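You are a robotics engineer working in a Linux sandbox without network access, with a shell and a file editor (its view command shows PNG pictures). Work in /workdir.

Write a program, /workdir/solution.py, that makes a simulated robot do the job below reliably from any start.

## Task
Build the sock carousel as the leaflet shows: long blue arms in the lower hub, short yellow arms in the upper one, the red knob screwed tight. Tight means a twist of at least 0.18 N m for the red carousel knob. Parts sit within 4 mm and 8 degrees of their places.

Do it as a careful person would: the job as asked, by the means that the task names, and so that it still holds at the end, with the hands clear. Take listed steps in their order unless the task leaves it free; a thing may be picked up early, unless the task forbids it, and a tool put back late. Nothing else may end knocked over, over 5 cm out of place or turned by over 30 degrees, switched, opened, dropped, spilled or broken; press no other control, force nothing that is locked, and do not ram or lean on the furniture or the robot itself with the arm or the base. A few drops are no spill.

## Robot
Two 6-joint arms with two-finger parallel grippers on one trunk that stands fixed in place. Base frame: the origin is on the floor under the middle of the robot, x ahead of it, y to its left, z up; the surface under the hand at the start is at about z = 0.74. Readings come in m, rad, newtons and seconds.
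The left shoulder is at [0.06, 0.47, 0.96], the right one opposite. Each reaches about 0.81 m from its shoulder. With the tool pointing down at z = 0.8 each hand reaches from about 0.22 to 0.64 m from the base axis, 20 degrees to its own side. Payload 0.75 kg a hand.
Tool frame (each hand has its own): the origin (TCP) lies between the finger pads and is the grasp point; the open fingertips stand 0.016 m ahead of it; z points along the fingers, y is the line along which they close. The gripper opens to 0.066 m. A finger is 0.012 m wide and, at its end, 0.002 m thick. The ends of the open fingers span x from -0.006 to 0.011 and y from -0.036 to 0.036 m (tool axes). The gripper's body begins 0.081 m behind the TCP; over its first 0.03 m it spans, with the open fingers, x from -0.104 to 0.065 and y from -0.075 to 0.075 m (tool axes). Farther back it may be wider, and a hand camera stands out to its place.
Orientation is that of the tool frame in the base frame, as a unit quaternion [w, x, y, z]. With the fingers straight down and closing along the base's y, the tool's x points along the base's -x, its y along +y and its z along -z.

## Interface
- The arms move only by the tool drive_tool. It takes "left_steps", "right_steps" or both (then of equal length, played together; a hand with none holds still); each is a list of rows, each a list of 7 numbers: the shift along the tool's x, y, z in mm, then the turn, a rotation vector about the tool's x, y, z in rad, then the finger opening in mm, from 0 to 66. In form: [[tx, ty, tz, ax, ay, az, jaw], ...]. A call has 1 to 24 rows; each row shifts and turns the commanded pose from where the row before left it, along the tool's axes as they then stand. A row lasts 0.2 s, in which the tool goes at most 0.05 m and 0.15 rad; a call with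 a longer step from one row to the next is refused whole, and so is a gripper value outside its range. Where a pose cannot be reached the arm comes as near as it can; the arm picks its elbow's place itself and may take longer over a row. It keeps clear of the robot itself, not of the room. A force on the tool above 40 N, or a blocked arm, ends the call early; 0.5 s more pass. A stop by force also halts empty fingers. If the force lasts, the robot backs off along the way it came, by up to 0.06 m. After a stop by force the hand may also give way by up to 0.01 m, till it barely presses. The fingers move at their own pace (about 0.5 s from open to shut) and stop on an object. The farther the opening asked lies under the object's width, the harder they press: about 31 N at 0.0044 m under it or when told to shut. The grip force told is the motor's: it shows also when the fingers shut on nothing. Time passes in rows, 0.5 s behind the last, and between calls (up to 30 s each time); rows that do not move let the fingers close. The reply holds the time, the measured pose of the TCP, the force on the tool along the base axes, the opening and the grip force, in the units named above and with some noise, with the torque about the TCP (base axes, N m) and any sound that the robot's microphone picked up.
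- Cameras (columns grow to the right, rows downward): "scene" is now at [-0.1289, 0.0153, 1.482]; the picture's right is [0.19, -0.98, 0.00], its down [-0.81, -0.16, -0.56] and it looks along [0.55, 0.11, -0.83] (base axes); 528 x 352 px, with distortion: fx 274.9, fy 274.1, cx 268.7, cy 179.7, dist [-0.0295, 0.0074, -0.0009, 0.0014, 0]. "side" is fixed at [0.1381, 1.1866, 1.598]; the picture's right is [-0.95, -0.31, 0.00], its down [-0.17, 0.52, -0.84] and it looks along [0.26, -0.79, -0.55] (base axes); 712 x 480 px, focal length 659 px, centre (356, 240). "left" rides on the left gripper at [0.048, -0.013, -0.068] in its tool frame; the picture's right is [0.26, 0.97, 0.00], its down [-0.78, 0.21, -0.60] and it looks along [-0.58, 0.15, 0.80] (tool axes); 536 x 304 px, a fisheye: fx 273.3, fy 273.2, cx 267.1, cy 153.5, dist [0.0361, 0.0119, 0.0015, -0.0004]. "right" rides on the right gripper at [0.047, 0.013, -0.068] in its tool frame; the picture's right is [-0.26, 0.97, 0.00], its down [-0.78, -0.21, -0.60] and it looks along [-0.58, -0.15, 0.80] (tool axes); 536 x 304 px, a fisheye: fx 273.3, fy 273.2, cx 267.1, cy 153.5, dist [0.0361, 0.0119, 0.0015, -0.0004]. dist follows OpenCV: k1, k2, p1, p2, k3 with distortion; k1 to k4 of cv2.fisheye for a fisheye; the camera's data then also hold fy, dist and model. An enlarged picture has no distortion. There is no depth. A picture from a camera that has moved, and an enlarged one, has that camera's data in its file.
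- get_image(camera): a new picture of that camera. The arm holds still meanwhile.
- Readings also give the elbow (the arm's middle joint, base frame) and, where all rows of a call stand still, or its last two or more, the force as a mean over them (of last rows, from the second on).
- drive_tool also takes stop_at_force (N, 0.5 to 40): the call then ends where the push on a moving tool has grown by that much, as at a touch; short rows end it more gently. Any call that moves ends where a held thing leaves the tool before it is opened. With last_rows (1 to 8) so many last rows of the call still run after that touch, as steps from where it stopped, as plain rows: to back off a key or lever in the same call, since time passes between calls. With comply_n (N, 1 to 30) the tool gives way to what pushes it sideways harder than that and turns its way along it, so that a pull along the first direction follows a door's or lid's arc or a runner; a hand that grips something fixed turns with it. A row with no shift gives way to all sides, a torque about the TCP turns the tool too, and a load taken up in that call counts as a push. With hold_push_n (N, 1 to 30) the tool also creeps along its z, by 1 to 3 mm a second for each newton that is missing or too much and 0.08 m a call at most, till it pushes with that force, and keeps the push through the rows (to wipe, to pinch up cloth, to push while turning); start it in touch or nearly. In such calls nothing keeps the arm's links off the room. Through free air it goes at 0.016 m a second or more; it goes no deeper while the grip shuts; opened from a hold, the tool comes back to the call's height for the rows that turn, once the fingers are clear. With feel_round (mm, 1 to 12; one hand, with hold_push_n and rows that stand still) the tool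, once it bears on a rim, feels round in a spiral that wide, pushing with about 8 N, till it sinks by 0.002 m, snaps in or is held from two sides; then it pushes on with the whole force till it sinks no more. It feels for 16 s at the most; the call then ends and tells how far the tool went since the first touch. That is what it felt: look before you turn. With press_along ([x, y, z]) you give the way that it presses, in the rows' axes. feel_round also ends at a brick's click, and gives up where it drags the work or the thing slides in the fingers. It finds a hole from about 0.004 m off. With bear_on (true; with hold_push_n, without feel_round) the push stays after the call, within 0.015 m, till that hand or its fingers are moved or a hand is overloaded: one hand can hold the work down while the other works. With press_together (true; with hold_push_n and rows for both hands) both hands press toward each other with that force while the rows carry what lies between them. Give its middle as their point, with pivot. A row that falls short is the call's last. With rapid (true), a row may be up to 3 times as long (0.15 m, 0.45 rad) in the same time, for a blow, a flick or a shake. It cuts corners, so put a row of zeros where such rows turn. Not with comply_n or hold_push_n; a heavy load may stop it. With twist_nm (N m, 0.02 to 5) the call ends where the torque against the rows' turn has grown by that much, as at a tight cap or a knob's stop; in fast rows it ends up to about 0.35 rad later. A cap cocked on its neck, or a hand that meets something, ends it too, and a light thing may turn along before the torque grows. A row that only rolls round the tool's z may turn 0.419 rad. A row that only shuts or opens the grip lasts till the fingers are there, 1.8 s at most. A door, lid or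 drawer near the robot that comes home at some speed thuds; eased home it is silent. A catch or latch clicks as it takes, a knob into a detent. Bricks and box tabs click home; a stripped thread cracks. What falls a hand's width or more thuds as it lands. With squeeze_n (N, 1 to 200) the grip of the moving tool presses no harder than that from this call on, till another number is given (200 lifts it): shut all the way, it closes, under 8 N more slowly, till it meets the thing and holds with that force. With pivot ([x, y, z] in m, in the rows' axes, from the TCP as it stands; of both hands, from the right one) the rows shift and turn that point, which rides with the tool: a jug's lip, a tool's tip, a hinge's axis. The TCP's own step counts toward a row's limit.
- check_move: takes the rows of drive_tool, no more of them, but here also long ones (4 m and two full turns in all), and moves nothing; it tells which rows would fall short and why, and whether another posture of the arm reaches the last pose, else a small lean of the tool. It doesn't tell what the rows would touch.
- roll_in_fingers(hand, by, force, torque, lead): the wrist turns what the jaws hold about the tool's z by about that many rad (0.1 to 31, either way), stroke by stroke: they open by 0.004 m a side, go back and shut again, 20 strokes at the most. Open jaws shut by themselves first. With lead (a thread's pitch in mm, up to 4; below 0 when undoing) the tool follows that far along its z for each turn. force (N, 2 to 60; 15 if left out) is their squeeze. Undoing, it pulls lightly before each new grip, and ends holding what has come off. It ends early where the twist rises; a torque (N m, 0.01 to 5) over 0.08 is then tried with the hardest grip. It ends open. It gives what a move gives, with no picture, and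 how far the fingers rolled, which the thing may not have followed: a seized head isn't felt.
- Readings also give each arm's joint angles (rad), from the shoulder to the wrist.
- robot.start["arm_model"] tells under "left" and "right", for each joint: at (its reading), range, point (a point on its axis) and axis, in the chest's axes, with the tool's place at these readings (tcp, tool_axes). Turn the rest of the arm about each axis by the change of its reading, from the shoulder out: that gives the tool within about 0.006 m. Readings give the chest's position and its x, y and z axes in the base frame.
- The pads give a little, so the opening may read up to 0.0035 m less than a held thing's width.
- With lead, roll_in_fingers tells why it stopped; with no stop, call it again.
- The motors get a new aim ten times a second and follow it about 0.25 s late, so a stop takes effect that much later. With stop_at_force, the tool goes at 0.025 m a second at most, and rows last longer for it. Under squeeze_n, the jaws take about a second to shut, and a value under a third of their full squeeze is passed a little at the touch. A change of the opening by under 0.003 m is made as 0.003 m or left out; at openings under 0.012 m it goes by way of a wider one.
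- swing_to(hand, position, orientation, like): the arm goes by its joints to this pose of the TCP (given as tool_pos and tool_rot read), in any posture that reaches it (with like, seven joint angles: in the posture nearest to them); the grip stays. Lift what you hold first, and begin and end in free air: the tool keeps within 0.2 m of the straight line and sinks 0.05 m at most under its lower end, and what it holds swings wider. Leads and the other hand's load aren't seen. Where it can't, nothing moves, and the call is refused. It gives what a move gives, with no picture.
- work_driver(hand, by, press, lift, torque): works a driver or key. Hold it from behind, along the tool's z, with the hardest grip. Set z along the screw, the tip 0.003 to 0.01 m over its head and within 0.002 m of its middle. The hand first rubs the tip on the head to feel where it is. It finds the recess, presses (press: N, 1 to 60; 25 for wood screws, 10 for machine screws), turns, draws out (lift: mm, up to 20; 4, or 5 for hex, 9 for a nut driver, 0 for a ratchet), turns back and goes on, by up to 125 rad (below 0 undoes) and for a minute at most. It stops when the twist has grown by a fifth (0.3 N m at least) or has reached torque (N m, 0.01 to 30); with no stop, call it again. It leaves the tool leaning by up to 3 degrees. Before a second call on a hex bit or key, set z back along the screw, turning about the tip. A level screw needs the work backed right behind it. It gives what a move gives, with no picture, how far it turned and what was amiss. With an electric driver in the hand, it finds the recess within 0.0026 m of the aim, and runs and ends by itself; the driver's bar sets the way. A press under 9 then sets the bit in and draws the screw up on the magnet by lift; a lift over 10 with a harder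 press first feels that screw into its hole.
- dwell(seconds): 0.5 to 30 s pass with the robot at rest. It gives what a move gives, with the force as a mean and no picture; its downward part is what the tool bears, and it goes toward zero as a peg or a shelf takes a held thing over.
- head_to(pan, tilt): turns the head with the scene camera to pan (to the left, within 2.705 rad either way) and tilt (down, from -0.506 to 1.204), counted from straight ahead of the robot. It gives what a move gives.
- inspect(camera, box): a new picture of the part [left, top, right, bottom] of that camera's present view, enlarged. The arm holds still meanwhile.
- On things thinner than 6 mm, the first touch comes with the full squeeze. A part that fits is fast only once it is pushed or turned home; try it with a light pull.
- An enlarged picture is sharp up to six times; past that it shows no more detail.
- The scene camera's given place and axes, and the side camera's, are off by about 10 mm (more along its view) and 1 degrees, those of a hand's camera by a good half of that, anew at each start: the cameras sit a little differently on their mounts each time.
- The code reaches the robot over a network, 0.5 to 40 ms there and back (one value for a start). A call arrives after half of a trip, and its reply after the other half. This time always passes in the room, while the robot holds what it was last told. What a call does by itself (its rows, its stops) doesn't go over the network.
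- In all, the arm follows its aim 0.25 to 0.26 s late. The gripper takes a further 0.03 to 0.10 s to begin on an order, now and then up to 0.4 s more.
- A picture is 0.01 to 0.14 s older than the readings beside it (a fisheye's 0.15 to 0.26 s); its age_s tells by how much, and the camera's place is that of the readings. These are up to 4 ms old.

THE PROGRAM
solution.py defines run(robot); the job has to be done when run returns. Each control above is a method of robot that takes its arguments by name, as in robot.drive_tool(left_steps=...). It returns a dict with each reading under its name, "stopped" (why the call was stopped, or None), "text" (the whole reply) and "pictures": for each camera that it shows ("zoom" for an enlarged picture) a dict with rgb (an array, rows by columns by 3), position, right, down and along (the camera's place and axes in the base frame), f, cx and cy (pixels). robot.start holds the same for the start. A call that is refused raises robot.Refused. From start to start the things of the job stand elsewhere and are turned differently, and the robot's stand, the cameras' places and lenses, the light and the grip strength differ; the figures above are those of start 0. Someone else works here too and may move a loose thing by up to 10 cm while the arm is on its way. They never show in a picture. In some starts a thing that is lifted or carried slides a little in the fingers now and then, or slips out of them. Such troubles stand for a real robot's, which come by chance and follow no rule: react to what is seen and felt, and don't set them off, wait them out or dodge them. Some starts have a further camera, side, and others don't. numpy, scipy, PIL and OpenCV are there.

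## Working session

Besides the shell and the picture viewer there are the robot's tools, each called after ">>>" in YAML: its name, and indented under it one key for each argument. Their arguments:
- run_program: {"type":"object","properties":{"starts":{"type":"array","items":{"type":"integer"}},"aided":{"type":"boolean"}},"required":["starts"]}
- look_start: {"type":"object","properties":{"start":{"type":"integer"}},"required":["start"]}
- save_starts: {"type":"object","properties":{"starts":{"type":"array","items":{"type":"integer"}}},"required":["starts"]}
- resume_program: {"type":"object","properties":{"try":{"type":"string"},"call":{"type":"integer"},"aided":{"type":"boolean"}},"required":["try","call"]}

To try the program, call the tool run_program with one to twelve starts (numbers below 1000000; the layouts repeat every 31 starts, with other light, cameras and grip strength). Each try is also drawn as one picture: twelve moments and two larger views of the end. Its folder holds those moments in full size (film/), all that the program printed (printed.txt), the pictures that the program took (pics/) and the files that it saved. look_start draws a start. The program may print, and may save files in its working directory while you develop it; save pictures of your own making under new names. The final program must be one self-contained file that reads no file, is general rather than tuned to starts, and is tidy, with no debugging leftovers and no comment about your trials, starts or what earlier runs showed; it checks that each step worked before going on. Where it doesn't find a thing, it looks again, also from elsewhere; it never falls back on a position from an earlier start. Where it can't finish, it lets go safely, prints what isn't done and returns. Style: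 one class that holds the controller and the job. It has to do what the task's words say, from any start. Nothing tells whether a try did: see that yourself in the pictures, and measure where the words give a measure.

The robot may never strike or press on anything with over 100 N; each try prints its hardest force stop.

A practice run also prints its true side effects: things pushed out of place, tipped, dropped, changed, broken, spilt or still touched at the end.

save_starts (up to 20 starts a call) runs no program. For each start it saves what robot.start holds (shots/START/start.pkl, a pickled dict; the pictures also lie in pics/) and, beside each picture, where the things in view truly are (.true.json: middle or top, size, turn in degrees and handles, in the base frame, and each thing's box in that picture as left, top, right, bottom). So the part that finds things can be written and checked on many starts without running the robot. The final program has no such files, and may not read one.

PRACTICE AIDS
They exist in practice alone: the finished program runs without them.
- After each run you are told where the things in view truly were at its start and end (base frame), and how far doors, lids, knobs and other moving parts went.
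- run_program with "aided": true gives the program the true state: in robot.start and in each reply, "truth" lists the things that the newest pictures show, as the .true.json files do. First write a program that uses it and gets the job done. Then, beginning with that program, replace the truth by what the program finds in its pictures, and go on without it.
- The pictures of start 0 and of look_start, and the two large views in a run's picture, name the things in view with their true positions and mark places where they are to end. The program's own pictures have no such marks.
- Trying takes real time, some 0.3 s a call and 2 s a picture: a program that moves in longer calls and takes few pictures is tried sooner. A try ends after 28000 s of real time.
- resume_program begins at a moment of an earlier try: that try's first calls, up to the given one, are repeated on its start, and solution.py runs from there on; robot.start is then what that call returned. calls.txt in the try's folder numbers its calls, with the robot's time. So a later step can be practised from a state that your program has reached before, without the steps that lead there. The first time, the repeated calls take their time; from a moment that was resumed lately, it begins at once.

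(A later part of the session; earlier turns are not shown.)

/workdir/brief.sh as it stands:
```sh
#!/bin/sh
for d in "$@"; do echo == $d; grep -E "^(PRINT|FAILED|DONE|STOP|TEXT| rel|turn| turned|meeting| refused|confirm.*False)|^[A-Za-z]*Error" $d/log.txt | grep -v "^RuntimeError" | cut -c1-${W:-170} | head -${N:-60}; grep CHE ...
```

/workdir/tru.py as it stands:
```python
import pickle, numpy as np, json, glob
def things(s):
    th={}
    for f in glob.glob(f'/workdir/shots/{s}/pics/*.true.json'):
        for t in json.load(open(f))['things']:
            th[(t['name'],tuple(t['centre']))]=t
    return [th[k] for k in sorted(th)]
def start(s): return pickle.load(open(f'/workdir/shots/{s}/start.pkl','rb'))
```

```bash
cd /workdir; ./brief.sh runs/021*
```

```text
== runs/021_start0
 refused right [ 18.   9. 114.  -5.  -2.  72.] -> [ 49.  35. 117. -18. -79. 152.] [341. -52. 998.] room 53 other [-70.  31.  70.  65.  67. -91.]
 refused right [ 33.  22. 116. -11. -40. 112.] -> [ 49.  35. 117. -18. -79. 152.] [341. -52. 998.] room 53 other [-70.  31.  70.  65.  67. -91.]
TEXT 245 drive_tool heard: thud
 rel post [ 0.1 -1.1  0.  -0.  -0.9 -0. ]
 refused left [  0.  25. 143.  15. -38.  -4.] -> [-35.   9.  90. -48.  58.  74.] [ 340.  117. 1085.] room 60 other [ 40.  41. 110. -57. -51. 134.]
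 refused left [  0.  25. 143.  15. -38.  -4.] -> [-18.  17. 116. -16.  10.  35.] [465. 331. 885.] room 60 other [ 40.  41. 110. -57. -51. 134.]
 rel blue hub [ 0.5  0.8 -0.6 -0.5 -0.1 -0. ]
 rel blue arm [ 1.  -1.   0.5 -1.8  2.1 -0.1]
 rel blue arm [ 1.4 -2.  -0.6 -0.4  1.5  0.3]
 rel blue arm [ 0.6 -0.4  0.9 -1.   2.3 -0.2]
turn -100.0321724482369
 turned -22.9
turn -77.11941334726248
 turned -74.9
 rel blue arm [ 3.7 -0.1  1.5 -0.4  3.  -0.3]
PRINT Setback: no free way for the left hand.
PRINT Setback: no place to put the blue arm down.
PRINT Setback: no place to put the blue arm down.
PRINT Setback: no place to put the blue arm down.
PRINT Setback: no place to put the blue arm down.
PRINT Setback: no place to put the blue arm down.
PRINT Setback: no place to put the blue arm down.
PRINT Setback: no place to put the blue arm down.
FAILED Traceback (most recent call last):
CHECKPOINT 8 call 650 t 661.4 real 1615 cpu 129
== runs/021_start2
PRINT Setback: the post does not go in.
 refused left [-30.   5. 120.  37.  11. -30.] -> [ 13.  34. 123.  73. -53. -26.] [465. 409. 848.] room 50 other [ 81.  26. 115.  35. -57.  51.]
 refused left [ 13.  35. 123.  72. -52. -24.] -> [-31.  -5.  99.  11.  43.  -1.] [ 426.  283. 1105.] room 60 other [-14. -17. 111.  -0.  75.   1.]
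 refused left [ -9.  15. 111.  44.  -5. -16.] -> [-31.  -5.  99.  11.  43.  -1.] [ 426.  283. 1105.] room 60 other [-14. -17. 111.  -0.  75.   1.]
 refused right [ 22.   9. 110.  -6.   6.  64.] -> [ 57.  35. 109. -13. -64. 128.] [319.  10. 998.] room 47 other [ -73.   21.   88.   67.   67. -100.]
 refused right [ 39.  22. 110. -11. -29.  97.] -> [ 57.  35. 109. -13. -64. 128.] [319.  10. 998.] room 47 other [ -73.   21.   88.   67.   67. -100.]
PRINT Setback: the post does not go in.
 refused left [-29.  -7.  98.  11.  42.   0.] -> [ 15.  33. 125.  76. -54. -25.] [450. 409. 847.] room 50 other [ 81.  30. 111.  35. -66.  99.]
 refused left [-29.  -7.  98.  11.  42.   0.] -> [ -7.  13. 111.  43.  -6. -12.] [543. 393. 987.] room 60 other [ 81.  30. 111.  35. -66.  99.]
PRINT Setback: the post does not go in.
 refused left [-10. -10. 103. -10.  70.  46.] -> [-43.   1. 117.  43. -24. -38.] [ 356.  117. 1091.] room 60 other [-14. -17. 112.  -0.  75.   1.]
 refused left [-26.  -4. 110.  17.  23.   4.] -> [-43.   1. 117.  43. -24. -38.] [ 356.  117. 1091.] room 60 other [-14. -17. 112.  -0.  75.   1.]
PRINT Setback: the post does not go in.
 refused left [ -43.   43.   99.   63.   75. -141.] -> [-40. -13. 108. -39.  29.  45.] [ 326.  169. 1135.] room 60 other [-14. -17. 112.  -0.  75.   1.]
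PRINT Setback: the post does not go in.
 refused left [-38. -15. 107. -41.  31.  47.] -> [-17.  24. 137. -21. -45.   7.] [450. 405. 862.] room 50 other [ 67.  23.  99.  16. -22.  63.]
 refused left [ -33.   51.   82.   50.   90. -140.] -> [-38. -14. 108. -39.  31.  45.] [ 327.  176. 1141.] room 60 other [-14. -17. 112.  -0.  75.   1.]
PRINT Setback: the post does not go in.
 refused left [-36. -16. 105. -40.  35.  45.] -> [-10.  24. 138.  -2. -44.   0.] [450. 406. 862.] room 50 other [ 63.  24.  74.   2.  28. -29.]
 refused left [-36. -16. 105. -40.  35.  45.] -> [-23.   4. 122. -21.  -4.  23.] [464. 306. 987.] room 60 other [ 63.  24.  74.   2.  28. -29.]
PRINT Setback: the post does not go in.
 refused left [-35. -17. 105. -41.  36.  46.] -> [-17.  24. 137. -22. -44.   7.] [450. 405. 862.] room 50 other [ 81.  35.  88.  57. -51.  54.]
PRINT Setback: the post does not go in.
FAILED Traceback (most recent call last):
CHECKPOINT 2 call 162 t 232.9 real 586 cpu 159
== runs/021_start5
 refused left [ 23.  31. 129.  53. -47. -18.] -> [-21.  15.  95.  16.  26. -10.] [ 536.  310. 1018.] room 60 other [-14. -17. 112.  -0.  75.   1.]
 refused right [ 16.  10. 111.  -4.   1.  72.] -> [ 47.  38. 109. -18. -75. 153.] [382. -41. 998.] room 51 other [-65.  33.  68.  65.  63. -89.]
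 refused right [ 32.  24. 110. -11. -36. 112.] -> [ 47.  38. 109. -18. -75. 153.] [382. -41. 998.] room 50 other [-65.  33.  68.  65.  63. -89.]
 rel post [ 3.   3.1 -0.9 -0.5  0.5 -0. ]
 refused left [-10.  50.  81. -16.  86. 162.] -> [-62.  27.  52.  44.  75. -63.] [ 416.   79. 1158.] room 60 other [ 39.  34. 120. -41. -58. 144.]
 rel blue hub [-2.3 -1.1 -0.6  0.6 -0.4  0. ]
PRINT Setback: the blue arm does not go down.
meeting [-55.  30.  65.  23.  58. -43.] [ 424.   60. 1040.] 0.5s
 refused right [36.  5. 80. 42. 55. 10.] -> [  59.   18.  110.   25.  -51. -128.] [ 385.  -64. 1102.] room 43 other [-55.  29.  65.  23.  58. -42.]
 refused right [ 47.  11.  95.  31.   2. -56.] -> [  59.   18.  110.   25.  -51. -128.] [ 385.  -64. 1102.] room 43 other [-55.  29.  65.  23.  58. -42.]
confirm blue arm False
PRINT Setback: the blue arm is not in its slot.
confirm blue arm False
PRINT Setback: the blue arm is not in its slot.
PRINT Setback: the blue arm does not go in.
TEXT 1293 drive_tool left hand out of reach, approached as far as the arm can: row 3 (row 3: joint 6 at its end (1 is at the shoulder); short by 0.006 m and 0.017 rad)
PRINT Setback: a move fell short.
PRINT Setback: the blue arm is not where it was.
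PRINT Setback: the blue arm was missed.
TEXT 1469 drive_tool heard: thud
confirm blue arm False
PRINT Setback: the blue arm is not in its slot.
FAILED Traceback (most recent call last):
CHECKPOINT 4 call 351 t 374.9 real 916 cpu 89
```

```bash
cd /workdir; awk '/STEP 3/{f=1} f' runs/021_start2/log.txt | grep -v "\^\^\|~~\|refused\|REFUSED" | cut -c1-190 | head -42
```

```text
STEP 3 add_round ['post']
 examine 31 post 0.95 [336.  313.2 739.8] hd -1 tilt 1
plan post [336. 313. 740.] ('left', 'left', (45, 62), (45, 62), 'room 8.0 cost 26', array([ -56.,   53.,   96.,   43.,   83., -157.])) 6.7s
 locate 33 post 0.96 198 [334.52 313.63 739.89] [-1.5   0.44  0.12  0.37  0.66  0.1 ]
  glide left [333. 309. 811.] miss [ 1.4 -0.2 -1.3] [-0.1 -0.1  0. ] q [ -56.   50.   97.   43.   85. -155.] F [-3.7, 4.9, 4.5] w 44.0
  creep [ 1.4 -0.1 -6.3] cmd [ 2.4 -0.  -6. ] -> [-0.4  0.1  1. ] F [-4.0, 6.1, 3.4]
  creep [-0.4  0.1 -8. ] cmd [-1.9 -1.4 -8.3] -> [ 0.3 -0.6 -0.1] F [-3.5, 4.9, 4.1]
  creep [ 0.3 -0.6 -8.1] cmd [ 1.7  0.6 -7.8] -> [-0.3  0.4 -1. ] F [-4.2, 4.9, 5.1]
  jaw left (0, 200) 23.0 27.8 [ 0.8 -0.8 -1.1]
  glide left [334. 308. 834.] miss [ 0.5 -0.9  3.5] [ 0.1  0.1 -0.1] q [ -56.   47.   97.   43.   87. -153.] F [4.9, -6.2, -6.3] w 23.0
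 grip 34 [-0.4  0.2  0.1  0.2 -0.1  0.2]
enter left post {'cost': np.float64(19.0), 'q': array([-70.,  26.,  81.,  66.,  65., -96.]), 'fall': np.int64(0), 'low': array([ -70.,   52.,   91.,   87.,   56., -138.])}
 observe 35 0.90 0.81 [0.87 0.71 0.9 ] part [ 0.   0.2 -0.2] [-0.2  0.3 -1.7] work [-1.  -1.7  0.2] [ 0.1  0.1 -0. ] cam [-4.4 -2.3 15.5]
  creep [ 0.1 -2.6 -3.2] cmd [-1.3 -5.4  1.5] -> [-0.4  0.3 -1.7] F [-2.1, 8.8, -1.8]
 observe 38 0.94 0.85 [0.89 0.35 0.93] part [-0.2 -0.2 -0. ] [-0.4 -0.5 -0.2] work [-1.3 -0.5  0.1] [ 0.   0.1 -0. ] cam [-5.4 -3.4 15.8]
  creep [-1.1  0.1 -9.8] cmd [ -1.8   1.  -14.5] -> [ 0.2  0.7 -0.7] F [0.7, -1.3, 3.2]
 observe 41 0.80 0.84 [0.76 0.15 0.91] part [ 0.4 -0.  -0.9] [ 3.2 -0.7 -0.1] work [ 0.4  1.9 -1.2] [ 0.   0.1 -0. ] cam [-3.9 -0.4 14.3]
  glide left [ 381.   73. 1041.] miss [1.1 0.9 1. ] [ 0.1 -0.  -0.3] q [-70.  27.  80.  63.  64. -95.] F [-0.6, -0.5, -3.8] w 22.7
  creep [ 1.1  0.6 -4. ] cmd [ 0.6  4.  -7.9] -> [-0.4 -0.1 -0.8] F [2.6, -11.0, -0.8]
 observe 44 0.82 0.83 [0.78 0.4  0.9 ] part [ 0.1 -0.1  0.1] [-0.1 -0.1  0.8] work [ 0.7  1.9 -0.2] [ 0.   0.1 -0. ] cam [-3.1  1.8 13.9]
  creep [ 0.6  1.7 -3.9] cmd [ 0.6  1.7 -3.9] -> [ 0.2 -0.4 -0.5] F [3.4, -11.5, -0.3]
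 observe 47 0.81 0.92 [0.81 0.55 0.89] part [0.2 0.4 0.9] [-2.4  1.2  1.1] work [-1.2 -2.2 -4.1] [ 0.1  0.1 -0. ] cam [-5.1 -2.9 10.7]
  glide left [ 379.   73. 1035.] miss [ 0.4  0.5 -0.1] [ 0.1 -0.4  0.1] q [-70.  27.  82.  67.  64. -99.] F [-0.3, 1.5, 1.8] w 22.7
  creep [ 0.8  0.5 -9.1] cmd [ 3.   0.2 -9.4] -> [-0.9 -0.3 -1.2] F [-1.1, -3.3, 4.2]
 observe 50 0.81 0.92 [0.81 0.15 0.9 ] part [-0.2  0.   0.2] [-0.7  0.2 -1.1] work [-1.1 -2.  -4.6] [ 0.  0. -0.] cam [-4.3 -2.7 11.8]
  creep [-1.9 -2.2 -6.5] cmd [-4.2 -3.2 -6.3] -> [-2.1 -1.3 -6.6] F [-0.5, 2.8, 7.9]
 observe 53 0.82 0.87 [0.82 0.2  0.86] part [-0.4 -0.  -0.1] [-0.4  0.  -1.4] work [-1.  -0.5  1.7] [ 0.  0. -0.] cam [-5.1 -3.2 13.3]
  creep [-2.6 -1.9 -5.3] cmd [-2.6 -1.9 -5.3] -> [-3.6 -1.  -5. ] F [-0.4, 3.4, 11.1]
 observe 56 0.82 0.85 [0.77 0.15 0.93] part [-0.6  0.5 -0. ] [-0.7  0.9 -0.1] work [-0.5 -1.1  0.2] [0. 0. 0.] cam [-4.7 -3.6 13.3]
  creep [-3.5 -2.5 -5.4] cmd [-3.5 -2.5 -5.4] -> [-3.6 -2.  -5.2] F [1.1, 6.0, 13.6]
  glide left [ 379.   70. 1045.] miss [0.  1.6 1.7] [-0.2  0.1 -0. ] q [ -71.   28.   81.   69.   65. -100.] F [1.0, 0.0, -5.5] w 22.7
 grip 59 [-0.1  0.3  0.6  0.7 -0.   0.3]
 observe 60 0.83 0.52 [0.58 0.17 0.94] part [-0.1 -0.1  0.2] [-0.6  0.1  0.3] work [-11.9   8.3   4.4] [-0.  0.  0.] cam [ 3.6 -0.3  0.8]
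  creep [-15.6   8.6  -2.3] cmd [-17.4  10.8  -6.8] -> [-0.5 -0.8  0.5] F [4.2, -10.5, -0.3]
 observe 63 0.78 0.64 [0.56 1.   0.91] part [ 0.   0.1 -0.1] [0.2 0.1 0.2] work [-1.   0.6  2.9] [ 0.   0.1 -0. ] cam [ 3.7  4.1 -3.8]
  creep [-0.5 -0.7 -4.7] cmd [ -0.4  -4.2 -22.3] -> [ 0.6 -1.1  0.9] F [0.3, -1.8, 2.5]
 observe 66 0.80 0.58 [0.56 0.08 0.98] part [-0.3 -0.1  0. ] [-0.4 -0.  -0.4] work [-6.   8.6  5.8] [-0.   0.1 -0. ] cam [ 4.1 -0.5 -2.5]
  creep [-4.8  7.5  2.1] cmd [-5.4 11.  18.7] -> [-0.9  1.3 -1.5] F [4.2, -9.7, -1.2]
 observe 69 0.80 0.28 [0.43 0.06 0.97] part [-0.2 -0.1  0.1] [-0.4  0.  -0.2] work [ 0.9  1.1 -0.3] [-0.  0.  0.] cam [3.2 4.2 1.2]
  glide left [ 358.   86. 1058.] miss [-0.6  1.1  0.6] [0.  0.1 0. ] q [ -73.   23.   86.   69.   67. -101.] F [0.2, 0.1, -5.6] w 22.7
 grip 72 [-0.  -0.2  1.1  0.1 -0.3  0.2]
 observe 73 0.87 0.50 [0.58 0.14 0.96] part [0.5 0.1 0. ] [ 0.5 -0.   2.5] work [-1.   8.7  2.8] [ 0.  0. -0.] cam [ -2.2 -11.3  -0.3]
```

```bash
cd /workdir; ls; wc -l src/*.py; cat build.sh; cat exp.py; cat solution.py
```

```text
__pycache__
armfits.pkl
brief.sh
build.sh
cal0.pkl
cal2.pkl
cal5.pkl
core.py
dev.py
ed.py
exp.py
hubfits.pkl
lib0.py
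mont.py
old
pics
runs
sc.py
shots
solution.py
src
start0
t1.py
t10.py
t11.py
t12.py
t13.py
t2.py
t3.py
t4.py
t5.py
t6.py
t7.py
t8.py
t9.py
tru.py
v
vis0.py
   187 src/10_geometry.py
    63 src/20_shapes.py
   134 src/25_models.py
   226 src/30_vision.py
    20 src/32_mosaic.py
   103 src/35_search.py
   284 src/40_motion.py
    80 src/50_looking.py
    62 src/55_calibrating.py
   169 src/60_finding.py
   241 src/70_handling.py
   267 src/75_placing.py
   158 src/80_arms.py
    56 src/90_job.py
  2050 total
#!/bin/sh
cd /workdir; cat src/*.py > core.py; python3 -c "import core"
"dev: logging subclass"
from dev import *
import tru
from t10 import report
import builtins
core.print=lambda *a: (log('PRINT',*a),log(''.join(traceback.format_exc().splitlines(True)[-8:]) if sys.exc_info()[0] else ''))
D=[1,1,1,57.3,57.3,57.3]
class Dev(CarouselBuilder):
    n=0
    def snap(self,*a,**k):
        s=super().snap(*a,**k); Dev.n+=1; s.n=Dev.n; return s
    def overview(self,*a,**k):
        s=super().overview(*a,**k); Dev.n+=1; s.n=Dev.n; return s
    def save(self,things,shots,tag):
        for s in shots: cv2.imwrite(f'{s.n:03d}_{tag}.jpg'.replace(' ',''),draw(things,s))
    def locate(self,thing,shots,*a,**k):
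        p=thing.pose; m=super().locate(thing,shots,*a,**k); log(' locate',shots[0].n,thing.shape.kind,'%.2f %d'%(m,thing.score),thing.pose[:3,3],gap(p,thing.pose)*D); self.save([thing],shots,thing.shape.kind); return m
    def swing(self,hand,q):
        try: super().swing(hand,q)
        except self.robot.Refused:
            o=self.other(hand); log(' refused',hand.name,hand.q.round(),'->',q.round(),forward(hand,q)[:3,3].round(),'room %.0f'%self.room(hand,q,self.arm_points(o)),'other',o.q.round()); raise
    def creep(self,hand,point,target,*a):
        e=target-carry(hand.pose,point); a0=forward(hand,hand.aim)[:3,3]; m=super().creep(hand,point,target,*a); log('  creep',e.round(1),'cmd',(forward(hand,hand.aim)[:3,3]-a0).round(1),'->',m.round(1),'F',self.reply[hand.name+'_contact_force']); return m
    def sink(self,hand,tip,steps,*a,**k):
        z=hand.pose[2,3]; c=self.robot.n; r=super().sink(hand,tip,steps,*a,**k); log(' sink',r,'%.1f of %.1f'%(z-hand.pose[2,3],sum(steps)),'extra calls',self.robot.n-c-len(steps)); return r
    def glide(self,hand,goal,*a,**k):
        r=super().glide(hand,goal,*a,**k); log('  glide',hand.name,goal[:3,3].round(),'miss',(goal[:3,3]-hand.pose[:3,3]).round(1),np.degrees(gap(hand.pose,goal)[3:]).round(1),'q',hand.q.round(0),'F',self.reply[hand.name+'_contact_force'],'w %.1f'%hand.width); return r
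    def set_jaw(self,hand,*a):
        p=hand.pose; super().set_jaw(hand,*a)
        if a[0]==0 or len(a)>1: log('  jaw',hand.name,a,'%.1f'%hand.width,self.reply[hand.name+'_grasp_force'],(hand.pose[:3,3]-p[:3,3]).round(1))
    def compare(self,part,work,near,*a,**k):
        p,w=part.pose,work.pose; c=near.pose; shots=super().compare(part,work,near,*a,**k); self.save([part,work],shots,'obs')
        log(' observe',shots[0].n,'%.2f %.2f'%(part.match,work.match),np.array([s.match for s in shots]),'part',(part.pose[:3,3]-p[:3,3]).round(1),np.degrees(gap(p,part.pose)[3:]).round(1),'work',(work.pose[:3,3]-w[:3,3]).round(1),np.degrees(gap(w,work.pose)[3:]).round(1),'cam',(near.pose-c)[:3,3].round(1)); return shots
    def confirm(self,part):
        t=part.task; 
        old=self.restack
        def rs(w): log(' rel',part.name,(gap(t.place(),part.pose)*D).round(1)); old(w)
        self.restack=rs
        try: r=super().confirm(part)
        finally: del self.restack
        log('confirm',part.name,r); return r
    def measure_grip(self,hand):
        p=hand.held.pose; old=self.snap; keep=[]
        def sn(*a,**k): keep.append(old(*a,**k)); return keep[-1]
        self.snap=sn
        try: super().measure_grip(hand)
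        finally: del self.snap
        self.save([hand.held],keep,'grip'); log(' grip',keep[0].n,(gap(p,hand.held.pose)*D).round(1))
    def plan_fetch(self,thing,later):
        t=time.process_time(); p=super().plan_fetch(thing,later); log('plan',thing.name,thing.pose[:3,3].round(),p and (p.hand.name,p.last.name,p.grasp.style,p.final.style,'room %.1f cost %.0f'%(p.room,p.cost),p.q.round()),'%.1fs'%(time.process_time()-t)); return p
    def enter(self,hand,task):
        log('enter',hand.name,hand.held.name,{k:(np.round(v) if k!='slot' else v) for k,v in vars(task.way).items()}); return super().enter(hand,task)
    def meeting(self,g,*a):
        t=time.process_time(); q=super().meeting(g,*a); log('meeting',q.round(),forward(g,q)[:3,3].round(),'%.1fs'%(time.process_time()-t)); return q
    def survey(self,hand):
        t=time.process_time(); shots=super().survey(hand); self.save(self.things+self.boards,shots,'survey'); pickle.dump([pack(s)|dict(screens=s.screens) for s in shots],open(f'survey_{hand.name}.pkl','wb')); log('survey',[s.size for s in shots],[int(s.f) for s in shots],'%.0fs'%(time.process_time()-t)); return shots
    def first_look(self):
        s=super().first_look(); pickle.dump(pack(s)|dict(screens=s.screens),open('scene.pkl','wb')); log('rough',self.front,report(self,start_no())); return s
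    def calibrate_all(self,shot):
        e=self.eye; super().calibrate_all(shot); log('eye',gap(e,self.eye)*D,self.front); log('cal',[(h.offset,gap(h.nominal,h.mount)[:3]) for h in self.hands],np.array([s.miss for s in self.sightings]))
    def prepare(self):
        super().prepare(); log('fine',report(self,start_no(),False),np.array([x.match for x in self.boards]))
    def search(self,name,shots,region):
        t=super().search(name,shots,region)
        if region.sum()<2000 or self.lost:
            self.save([t],shots,'exam'); log(' examine',shots[0].n,name,'%.2f'%t.match,t.pose[:3,3].round(1),'hd %.0f tilt %.0f'%(heading(t.pose[:3,0]),angle(t.pose[:3,2],UP)))
        return t
    def turn_hub(self,hub,turn):
        p=hub.pose; log('turn',turn); super().turn_hub(hub,turn); log(' turned %.1f'%heading((inv(p)@hub.pose)[:3,0]))
    def find_turn(self,hand,hub):
        old=core.fit; t=time.process_time()
        def f(things,d,shots,*a):
            r=old(things,d,shots,*a); self.save(things,shots,'turn'); log(' find_turn',shots[0].n,np.array([x.match for x in things]),np.array([heading(x.pose[:3,0])%72 for x in things]).round(1)); return r
        core.fit=f
        try: super().find_turn(hand,hub)
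        finally: core.fit=old
    def checkpoint(self,tag):
        r=self.robot; self.robot=None; rep=self.reply; self.reply=None; pickle.dump((self,Dev.n),open(f'cp_{tag}.pkl','wb')); self.robot=r; self.reply=rep; log('CHECKPOINT',tag,'call',r.n,'t',rep['time'],'real %.0f cpu %.0f'%(time.time()-r.t0,time.process_time()))
def start_no(): return int(os.getcwd().split('start')[-1].split('_')[0])
def resume(robot,run,tag):
    b,Dev.n=pickle.load(open(f'/workdir/runs/{run}/cp_{tag}.pkl','rb')); r=Spy(robot); now=robot.start; r.start=pickle.load(open(f'/workdir/runs/{run}/start.pkl','rb')); pickle.dump(r.start,open('start.pkl','wb')); b.robot=r; b.note(now)
    for t in b.things+b.boards+b.lost: t.shape=SHAPES[t.name]
    return b
def go(robot,run=None,tag=None,last=99):
    try:
        if run: b=resume(robot,run,tag)
        else: b=Dev(Spy(robot)); pickle.dump(robot.start,open('start.pkl','wb'))
        for k,step in enumerate(b.steps()):
            if run and k<=tag: continue
            if k>last: break
            log('STEP',k,step[0].__name__,[a for a in step[1:] if not isinstance(a,Record)]); b.persist(*step); b.checkpoint(k)
        log('DONE')
        return b
    except Exception: log('FAILED',traceback.format_exc())
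import sys; sys.path.insert(0,'/workdir')
from exp import *
def run(robot): go(robot)
```

```bash
cd /workdir; cat src/10_geometry.py src/20_shapes.py src/25_models.py
```

```text
"""Builds the sock carousel.  Lengths are in mm, poses are 4 x 4 matrices in the base frame."""
import itertools
from types import SimpleNamespace

import cv2
import numpy as np
from numpy.linalg import inv, norm
from scipy.sparse.csgraph import dijkstra
from scipy.spatial import ConvexHull, cKDTree
from scipy.spatial.transform import Rotation

UP = np.array([0.0, 0.0, 1.0])
# A colour is a wedge: rows of weights for log(R/G), log(G/B) and the light thrown back by wood, and an offset.
COLOURS = {"blue": [(-1, -1, 0.7, -0.15), (0, -2, 1, 0.05)], "yellow": [(-2, 1, 0, -0.1), (0, 1.5, 0, -0.4)],
           "teal": [(-1, 0, 0.3, -0.15), (0, 2, 0, 0.4)], "red": [(1, -1, 0, -0.15), (1.5, 0, 0, -0.45)],
           "wood": [(1, 1, 0, -0.25)]}
EDGE_KINDS = ("rim", "dark", "edge")


class Record(SimpleNamespace):
    __eq__, __ne__, __hash__ = object.__eq__, object.__ne__, object.__hash__


# ---------------------------------------------------------------------------- poses

def frame(place=(0, 0, 0), turn=(0, 0, 0)):
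    """A pose from a place and a rotation vector or matrix."""
    pose = np.eye(4)
    pose[:3, 3] = place
    pose[:3, :3] = turn if np.ndim(turn) == 2 else cv2.Rodrigues(np.array(turn, float))[0]
    return pose


def at(x=0.0, y=0.0, z=0.0):
    pose = np.eye(4)
    pose[:3, 3] = x, y, z
    return pose


def about(axis, degrees):
    pose, c, s = np.eye(4), np.cos(np.radians(degrees)), np.sin(np.radians(degrees))
    i, j = (axis + 1) % 3, (axis + 2) % 3
    pose[i, i], pose[i, j], pose[j, i], pose[j, j] = c, -s, s, c
    return pose


def rx(degrees):
    return about(0, degrees)


def ry(degrees):
    return about(1, degrees)


def rz(degrees):
    return about(2, degrees)


def carry(pose, points):
    return np.asarray(points, float) @ pose[:3, :3].T + pose[:3, 3]


def unit(vector):
    return np.asarray(vector) / (norm(vector) + 1e-12)


def rotvec(pose):
    return Rotation.from_matrix(pose[:3, :3]).as_rotvec()


def gap(a, b):
    """Shift and rotation vector from pose a to pose b, in a's axes."""
    step = inv(a) @ b
    return np.r_[step[:3, 3], rotvec(step)]


def nudge(pose, step):
    return pose @ frame(step[:3], step[3:])


def adjoint(relative):
    """Turns a small step of one frame into that of a frame which is fixed to it."""
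    back = relative[:3, :3].T
    return np.block([[back, back @ np.cross(relative[:3, 3], np.eye(3))], [np.zeros((3, 3)), back]])


def between(a, b, share):
    return nudge(a, gap(a, b) * share)


def heading(vector):
    return np.degrees(np.arctan2(vector[1], vector[0]))


def wrap(degrees, period=360):
    return (degrees + period / 2) % period - period / 2


def angle(a, b):
    return np.degrees(np.arccos(np.clip(unit(a) @ unit(b), -1, 1)))


def swing_onto(a, b):
    """The least rotation that takes direction a to direction b."""
    return frame(turn=unit(np.cross(a, b)) * np.radians(angle(a, b)))


def placed(pose, place):
    return frame(place, pose[:3, :3])


# ---------------------------------------------------------------------------- kinematics

def links(hand, q):
    """Frames at the shoulder, the elbow, the wrist and the TCP for six joint angles in degrees."""
    shoulder = at(*hand.shoulder) @ rz(q[0]) @ ry(q[1])
    elbow = shoulder @ at(z=hand.upper) @ ry(q[2])
    wrist = elbow @ at(z=hand.fore) @ rz(q[3]) @ ry(q[4])
    return shoulder, elbow, wrist, wrist @ at(z=hand.tool) @ rz(q[5])


def forward(hand, q):
    return links(hand, q)[3]


def jacobian(hand, q):
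    """Motion of the tool, as gap() gives it, for a degree of each joint."""
    shoulder, elbow, wrist, tool = links(hand, q)
    axes = np.array([UP, shoulder[:3, 1], elbow[:3, 1], elbow[:3, 2], wrist[:3, 1], wrist[:3, 2]])
    pivots = np.array([shoulder, shoulder, elbow, wrist, wrist, wrist])[:, :3, 3]
    shifts = np.cross(axes, tool[:3, 3] - pivots)
    return np.radians(np.c_[shifts @ tool[:3, :3], axes @ tool[:3, :3]].T)


def joint_step(hand, q, step, damping=0.02):
    """The small joint motion that best makes a step of the tool; stays small near a singularity."""
    scale = np.array([1, 1, 1, 60, 60, 60])
    motion = jacobian(hand, q) * scale[:, None]
    return np.linalg.solve(motion.T @ motion + damping ** 2 * np.eye(6), motion.T @ (step * scale))


def postures(hand, pose):
    """The elbow-up joint angles that give a tool pose, whatever the joints' ranges."""
    wrist = pose[:3, 3] - hand.tool * pose[:3, 2] - hand.shoulder
    bend = (wrist @ wrist - hand.upper ** 2 - hand.fore ** 2) / (2 * hand.upper * hand.fore)
    if abs(bend) >= 1:
        return []
    bend = np.arccos(bend)
    lean = np.arctan2(norm(wrist[:2]), wrist[2]) - np.arctan2(
        hand.fore * np.sin(bend), hand.upper + hand.fore * np.cos(bend))
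    base = [heading(wrist), np.degrees(lean), np.degrees(bend)]
    rest = (rz(base[0]) @ ry(base[1] + base[2]))[:3, :3].T @ pose[:3, :3]
    found = []
    for roll in heading(rest[:, 2]), wrap(heading(rest[:, 2]) + 180):
        level = rz(-roll)[:3, :3] @ rest
        found.append(np.r_[base, roll, heading(level[[2, 0], 2]), heading(level[1, [1, 0]])])
    return found


def inverse(hand, pose, spare=4):
    """The posture within the joints' ranges that has the forearm least rolled, or None."""
    good = [q for q in postures(hand, pose)
            if (q > hand.low + spare).all() and (q < hand.high - spare).all() and abs(q[3]) < 115]
    return min(good, key=lambda q: abs(q[3]), default=None)


def hand_from(model, chest):
    """The arm's dimensions, and how its readings map to the joint angles used here."""
    moving = [0, 1, 3, 4, 5, 6]
    points = (np.array(model["point"]) + chest) * 1000
    tool = frame((np.array(model["tcp"]) + chest) * 1000,
                 Rotation.from_matrix(np.transpose(model["tool_axes"])).as_matrix())
    hand = Record(shoulder=points[1], upper=norm(points[3] - points[1]), moving=moving,
                 fore=norm(points[5] - points[3]), tool=norm(tool[:3, 3] - points[5]))
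    q = min(postures(hand, tool), key=lambda q: abs(q[3]))
    axes = tool[:3, :3] @ jacobian(hand, q)[3:]
    hand.sign = np.sign((axes.T * np.array(model["axis"])[moving]).sum(1))
    hand.zero = q - hand.sign * np.degrees(model["at"])[moving]
    ends = hand.zero[:, None] + hand.sign[:, None] * np.degrees(model["range"])[moving]
    hand.low, hand.high = ends.min(1), ends.max(1)
    hand.low[2] = 16
    return hand


def tool_reading(reply, name):
    return frame(np.array(reply[name + "_tool_pos"]) * 1000,
                 Rotation.from_quat(np.roll(reply[name + "_tool_rot"], -1)).as_matrix())


# ---------------------------------------------------------------------------- shapes

def ring(radius, z, sides=40):
    turns = np.arange(sides) * 2 * np.pi / sides
    return np.c_[radius * np.cos(turns), radius * np.sin(turns), np.full(sides, z)]


def lathe(*profile):
    return np.vstack([ring(radius, z) for radius, z in profile])


def block(xs, ys, zs):
    return np.array(list(itertools.product(xs, ys, zs)), float)


def solid(corners):
    """A convex body: its corners, its faces as half-spaces and a ball round it."""
    hull = ConvexHull(corners)
    faces = hull.equations[np.unique(hull.equations.round(3), axis=0, return_index=True)[1]]
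    middle = (corners.min(0) + corners.max(0)) / 2
    return Record(corners=corners, faces=faces, middle=middle, radius=norm(corners - middle, axis=1).max(),
                  low=corners.min(0), high=corners.max(0), triangles=corners[hull.simplices])


def skin(solids, pitch=4.0):
    """Points about a pitch apart on the surfaces of convex bodies."""
    points = []
    for triangle in np.vstack([piece.triangles for piece in solids]):
        n = int(norm(triangle - np.roll(triangle, 1, 0), axis=1).max() / pitch * 1.5) + 1
        i, j = np.nonzero(np.add.outer(np.arange(n + 1), np.arange(n + 1)) <= n)
        points.append(np.c_[i, j, n - i - j] @ triangle / n)
    points = np.vstack(points)
    points = points[np.argsort(-norm(points - points.mean(0), axis=1))]
    return points[np.unique((points / pitch).round(), axis=0, return_index=True)[1]]


def shape(kind, colour, pieces, marks=(), extras=(), rough=0.1, **more):
    """A thing's model: the convex pieces whose outline shows, marks on its top, and further pieces."""
    solids = [solid(corners) for corners in (*pieces, *extras)]
    corners = np.vstack([piece.corners for piece in solids])
    middle = (corners.min(0) + corners.max(0)) / 2
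    return Record(kind=kind, colour=colour, shown=len(pieces), solids=solids, marks=list(marks), corners=corners,
                  points=skin(solids), key=skin(solids[:len(pieces)], 12), middle=middle, radius=norm(corners - middle, axis=1).max(),
                  height=corners[:, 2].max(), rough=rough, **more)


def pierced(piece, eye, points, reach):
    """Which rays from the eye through the points meet a convex body within a share of their length."""
    start = piece.faces[:, :3] @ eye + piece.faces[:, 3]
    rate = (points - eye) @ piece.faces[:, :3].T
    cross = -start / np.where(np.abs(rate) < 1e-9, 1e-9, rate)
    enter, leave = np.where(rate < 0, cross, 0).max(1), np.where(rate >= 0, cross, np.inf).min(1)
    return enter < np.minimum(leave, reach)


def distance(piece, points, limit):
    """About how far the nearest point lies outside a convex body, up to a limit."""
    near = points[((points > piece.low - limit) & (points < piece.high + limit)).all(1)]
    if not len(near):
        return limit
    return min(limit, (near @ piece.faces[:, :3].T + piece.faces[:, 3]).max(1).min())


def hub_shape(colour):
    slot = np.array([(12.65, -4.27, 24), (24.4, -4.27, 24), (24.4, 4.27, 24), (12.65, 4.27, 24)])
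    marks = [(carry(rz(72 * i), slot), "dark") for i in range(5)] + [(ring(5.57, 24), "dark")]
    return shape("hub", colour, [lathe((28, 0), (29, 1), (29, 23), (28, 24))], marks)


def arm_shape(colour, end, pegs):
    """The origin is the middle of the tenon's root, x runs out along the bar."""
    bar = np.vstack([block((-5.25, end), (-3.2, 3.2), (0.5, 9)), block((-4.75, end - 0.5), (-3.7, 3.7), (0.5, 9)),
                     block((-4.75, end - 0.5), (-3.2, 3.2), (0, 9.5))])
    tenon = np.vstack([block((-5.45, 5.45), (-3.8, 3.8), (0, -17.6)), block((-3.8, 3.8), (-2.2, 2.2), (-20.3,))])
    return shape("arm", colour, [bar, tenon], extras=[block((x - 4.5, x + 4.5), (-3.3, 3.3), (-23, 0)) for x in pegs], end=end)


def board_shape(dowels):
    """A board with its rack of two notched rails, and its dowels."""
    rails = [block((x - 3, x + 3), (-100, 100), (8, 35)) for x in (21, 63)]
    notches = [block((x - 3, x + 3), (y + side - 2, y + side + 2), (35, 42))
               for x in (21, 63) for y in range(-80, 81, 40) for side in (-7, 7)]
    dowels = [lathe((6, 8), (6, 24)) + (x, y, 0) for x, y in dowels]
    return shape("board", "wood", [block((-130, 130), (-125, 125), (0, 8))], extras=rails + notches + dowels,
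                 half=np.array([130, 125]))


SHAPES = {
    "foot": shape("foot", None, [lathe((75, 0), (75, 11), (14, 20)), lathe((4.95, 20), (4.95, 224.4)),
                                 lathe((3.9, 224.4), (3.9, 235.6)), lathe((3.1, 235.6), (3.1, 238))]),
    "post": shape("post", None, [lathe((12, 0), (12, 75))], [(ring(12, 75), "edge"), (ring(6.5, 75), "dark")]),
    "blue hub": hub_shape("blue"),
    "blue arm": arm_shape("blue", 121.7, (46, 80, 114)),
    "spool": shape("spool", None, [lathe((27, 10.7), (27, 13.5)), lathe((11.5, 13.5), (11.5, 56))],
                   [(ring(11.5, 56), "edge"), (ring(5.6, 56), "dark")], [lathe((11.5, 0), (11.5, 10.7))]),
    "yellow hub": hub_shape("yellow"),
    "yellow arm": arm_shape("yellow", 87.8, (46, 80)),
    "cover": shape("cover", "teal", [lathe((28, 10.7), (28, 18.8), (22.3, 23), (11, 26)), lathe((11.5, 0), (11.5, 10.7))],
                   [(ring(5.6, 26), "dark")]),
    "knob": shape("knob", "red", [lathe((9.4, 0), (9.4, 14)), lathe((14.2, 14), (14.2, 25.8), (9.7, 28))], rough=0.6),
    "left board": board_shape([(-75, -16)]),
    "right board": board_shape([(-75, 89), (-75, -89)]),
}
HOLDS = {"foot": (10, (60, 90)), "post": (24, (60, 45)), "hub": (58, (14, 17)), "spool": (23, (42, 34)),
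         "cover": (56, (15,)), "knob": (29, (20,))}
SEATS = {"foot": 0, "post": 20, "blue hub": 95, "spool": 119, "yellow hub": 175, "cover": 199, "knob": 225}
PARTS = {"left": ["blue hub", "knob", "post"] + ["blue arm"] * 5,
         "right": ["yellow hub", "cover", "spool"] + ["yellow arm"] * 5}

FINGER = np.vstack([block((-4, 9), (0.5, 3), (16,)), block((-32, 32), (0.5, 26), (-60, -81))])
FINGERS = [solid(FINGER), solid(FINGER * (1, -1, 1))]
HAND_BODY = [solid(block((-35, 35), (-75, 75), (-81, -125))), solid(block((-35, 35), (-35, 35), (-125, -200))),
             solid(block((-104, -30), (-24, 24), (-81, -140))), solid(block((25, 65), (-28, 28), (-54, -90)))]
HAND_POINTS, FINGER_POINTS = skin(HAND_BODY, 10), skin(FINGERS[:1], 6)
FOREARM_POINTS = np.vstack([ring(45, z, 12) for z in range(0, 331, 15)])
FOREARM = solid(np.vstack([ring(35, 0, 8), ring(35, 330, 8)]))
LEAFLET_ROOM = block((410,), range(-290, 291, 10), range(0, 301, 10))
BODY_ROOM, WRIST_RADIUS = 4, 50
TABLE, STAND_FRONT, STAND_TOP, BOARD_TOP = 740.0, 215, 835.0, 8
SLOT_RADIUS, ROD_TOP, RAIL_TOP, TENON = 18.5, 238, 35, 20.3
PITCH, TWIST = 1.25, 0.28
TABLE_VIEW = block((260, 780), (-520, 640), (TABLE, TABLE + 60))


def finger_poses(tool, jaw):
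    return tool @ at(y=jaw / 2), tool @ at(y=-jaw / 2)


def hand_bodies(jaw, load=None):
    """The convex bodies of a hand and its load: their poses in the tool's frame, and the room each is given."""
    bodies = [(pose, piece, 0) for pose, piece in zip(finger_poses(np.eye(4), jaw), FINGERS)]
    bodies += [(np.eye(4), piece, BODY_ROOM) for piece in HAND_BODY]
    return bodies + [(load.grip, piece, 0) for piece in (load.shape.solids if load else ())]


def hand_points(jaw):
    finger = FINGER_POINTS + (0, jaw / 2, 0)
    return np.vstack([HAND_POINTS, finger, finger * (1, -1, 1)])


def room_round(bodies, points, limit):
    points = points[norm(points - (0, 0, -80), axis=1) < 220 + limit]
    for pose, piece, pad in bodies:
        limit = min(limit, distance(piece, carry(inv(pose), points), limit + pad) - pad)
    return limit


def opening(hand):
    return max(hand.jaw, hand.width)


def friction_band(hand, q):
    """How far a command has to lie from each joint's angle to move it down, and to move it up."""
    _, elbow, wrist, tool = frames = links(hand, q)
    upper, fore, tip = np.diff([pose[:3, 3] for pose in frames], axis=0) @ rz(q[0])[:3, 0] / 1000
    twist, bend = np.cross(UP, tool[:3, 2]) @ np.c_[elbow[:3, 2], wrist[:3, 1]]
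    down = [-0.13, -0.25 - 4.5 * upper - 4.7 * fore - 2.3 * tip, -0.14 - 2 * fore - 0.4 * tip, -0.16, -0.18, -0.1]
    up = [0.13, 0.16 - 1.9 * upper - fore - tip, 0.29 - 0.9 * fore - 0.6 * tip, 0.15, 0.29, 0.1]
    return np.array([down, up]) - (0, 0, 0, 0.5 * twist, 0.15 * bend, 0)


def strain(q):
    """How awkward a posture is for fine work."""
    return abs(q[3]) / 8 + max(abs(q[4]) - 60, 0) / 3 + max(25 - abs(q[4]), 0) + max(45 - q[2], 0) / 2


def slot_pose(hub_pose, k):
    return hub_pose @ rz(72 * k) @ at(SLOT_RADIUS, 0, 24)


def grasps(model):
    """Ways to hold a thing: the tool's pose in the thing's frame, its lean, and the thing's width there."""
    found = []
    if model.kind != "arm":
        width, heights = HOLDS[model.kind]
        leans = (0,) if model.kind == "knob" else (0, 15, 25, 32, 40, 50, 62, 70, 80, 90, -15, -30, -65)
        for height, lean, bearing in itertools.product(heights, leans, range(0, 360, 15)):
            tool = at(z=height) @ rz(bearing) @ ry(180 - lean) @ at(-2, 0, -9 if model.kind == "knob" else -6)
            found.append(Record(tool=tool, lean=lean, width=width, style=(height, lean), place=height))
        return found
    for x, lean, turn, depth in itertools.product((14, 22, 30, 38, 46, 54, 63, 72, 85, 100), range(-60, 61, 15), (0, 180), (11, 5)):
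        tool = at(x, 0, 4.7) @ ry(180 + lean) @ rz(turn) @ at(-2, 0, -depth)
        found.append(Record(tool=tool, lean=lean, width=7.5, style=(0, x, lean, turn), place=x))
    for x, lean, turn, roll, shift in itertools.product((22, 29, 63, 97), range(-30, 31, 15), (0, 180), (90, -90, 180), (0, -4, 4)):
        tool = at(x, 0, 4.7) @ rx(roll) @ ry(180 + lean) @ rz(turn) @ at(-2, shift, -13.5 - abs(lean) / 12)
        found.append(Record(tool=tool, lean=lean, width=7.5 if roll == 180 else 9.5, style=(roll, x, lean, turn), place=x))
    return [grasp for grasp in found if grasp.place < model.end - 8]


def gripped(relative, grasp, model):
    """A thing's pose in the tool's frame once the jaws have centred it and squared it up."""
    across = grasp.tool[:3, 1] if model.kind == "arm" else unit(relative[1, :3] * (1, 1, 0))
    middle = np.array([grasp.place, 0, 4.7]) if model.kind == "arm" else grasp.place * UP
    square = swing_onto(relative[:3, :3] @ across, np.array([0, 1, 0])) @ placed(relative, 0)
    return at(*carry(relative, middle) * (1, 0, 1)) @ square @ at(*-middle)
```

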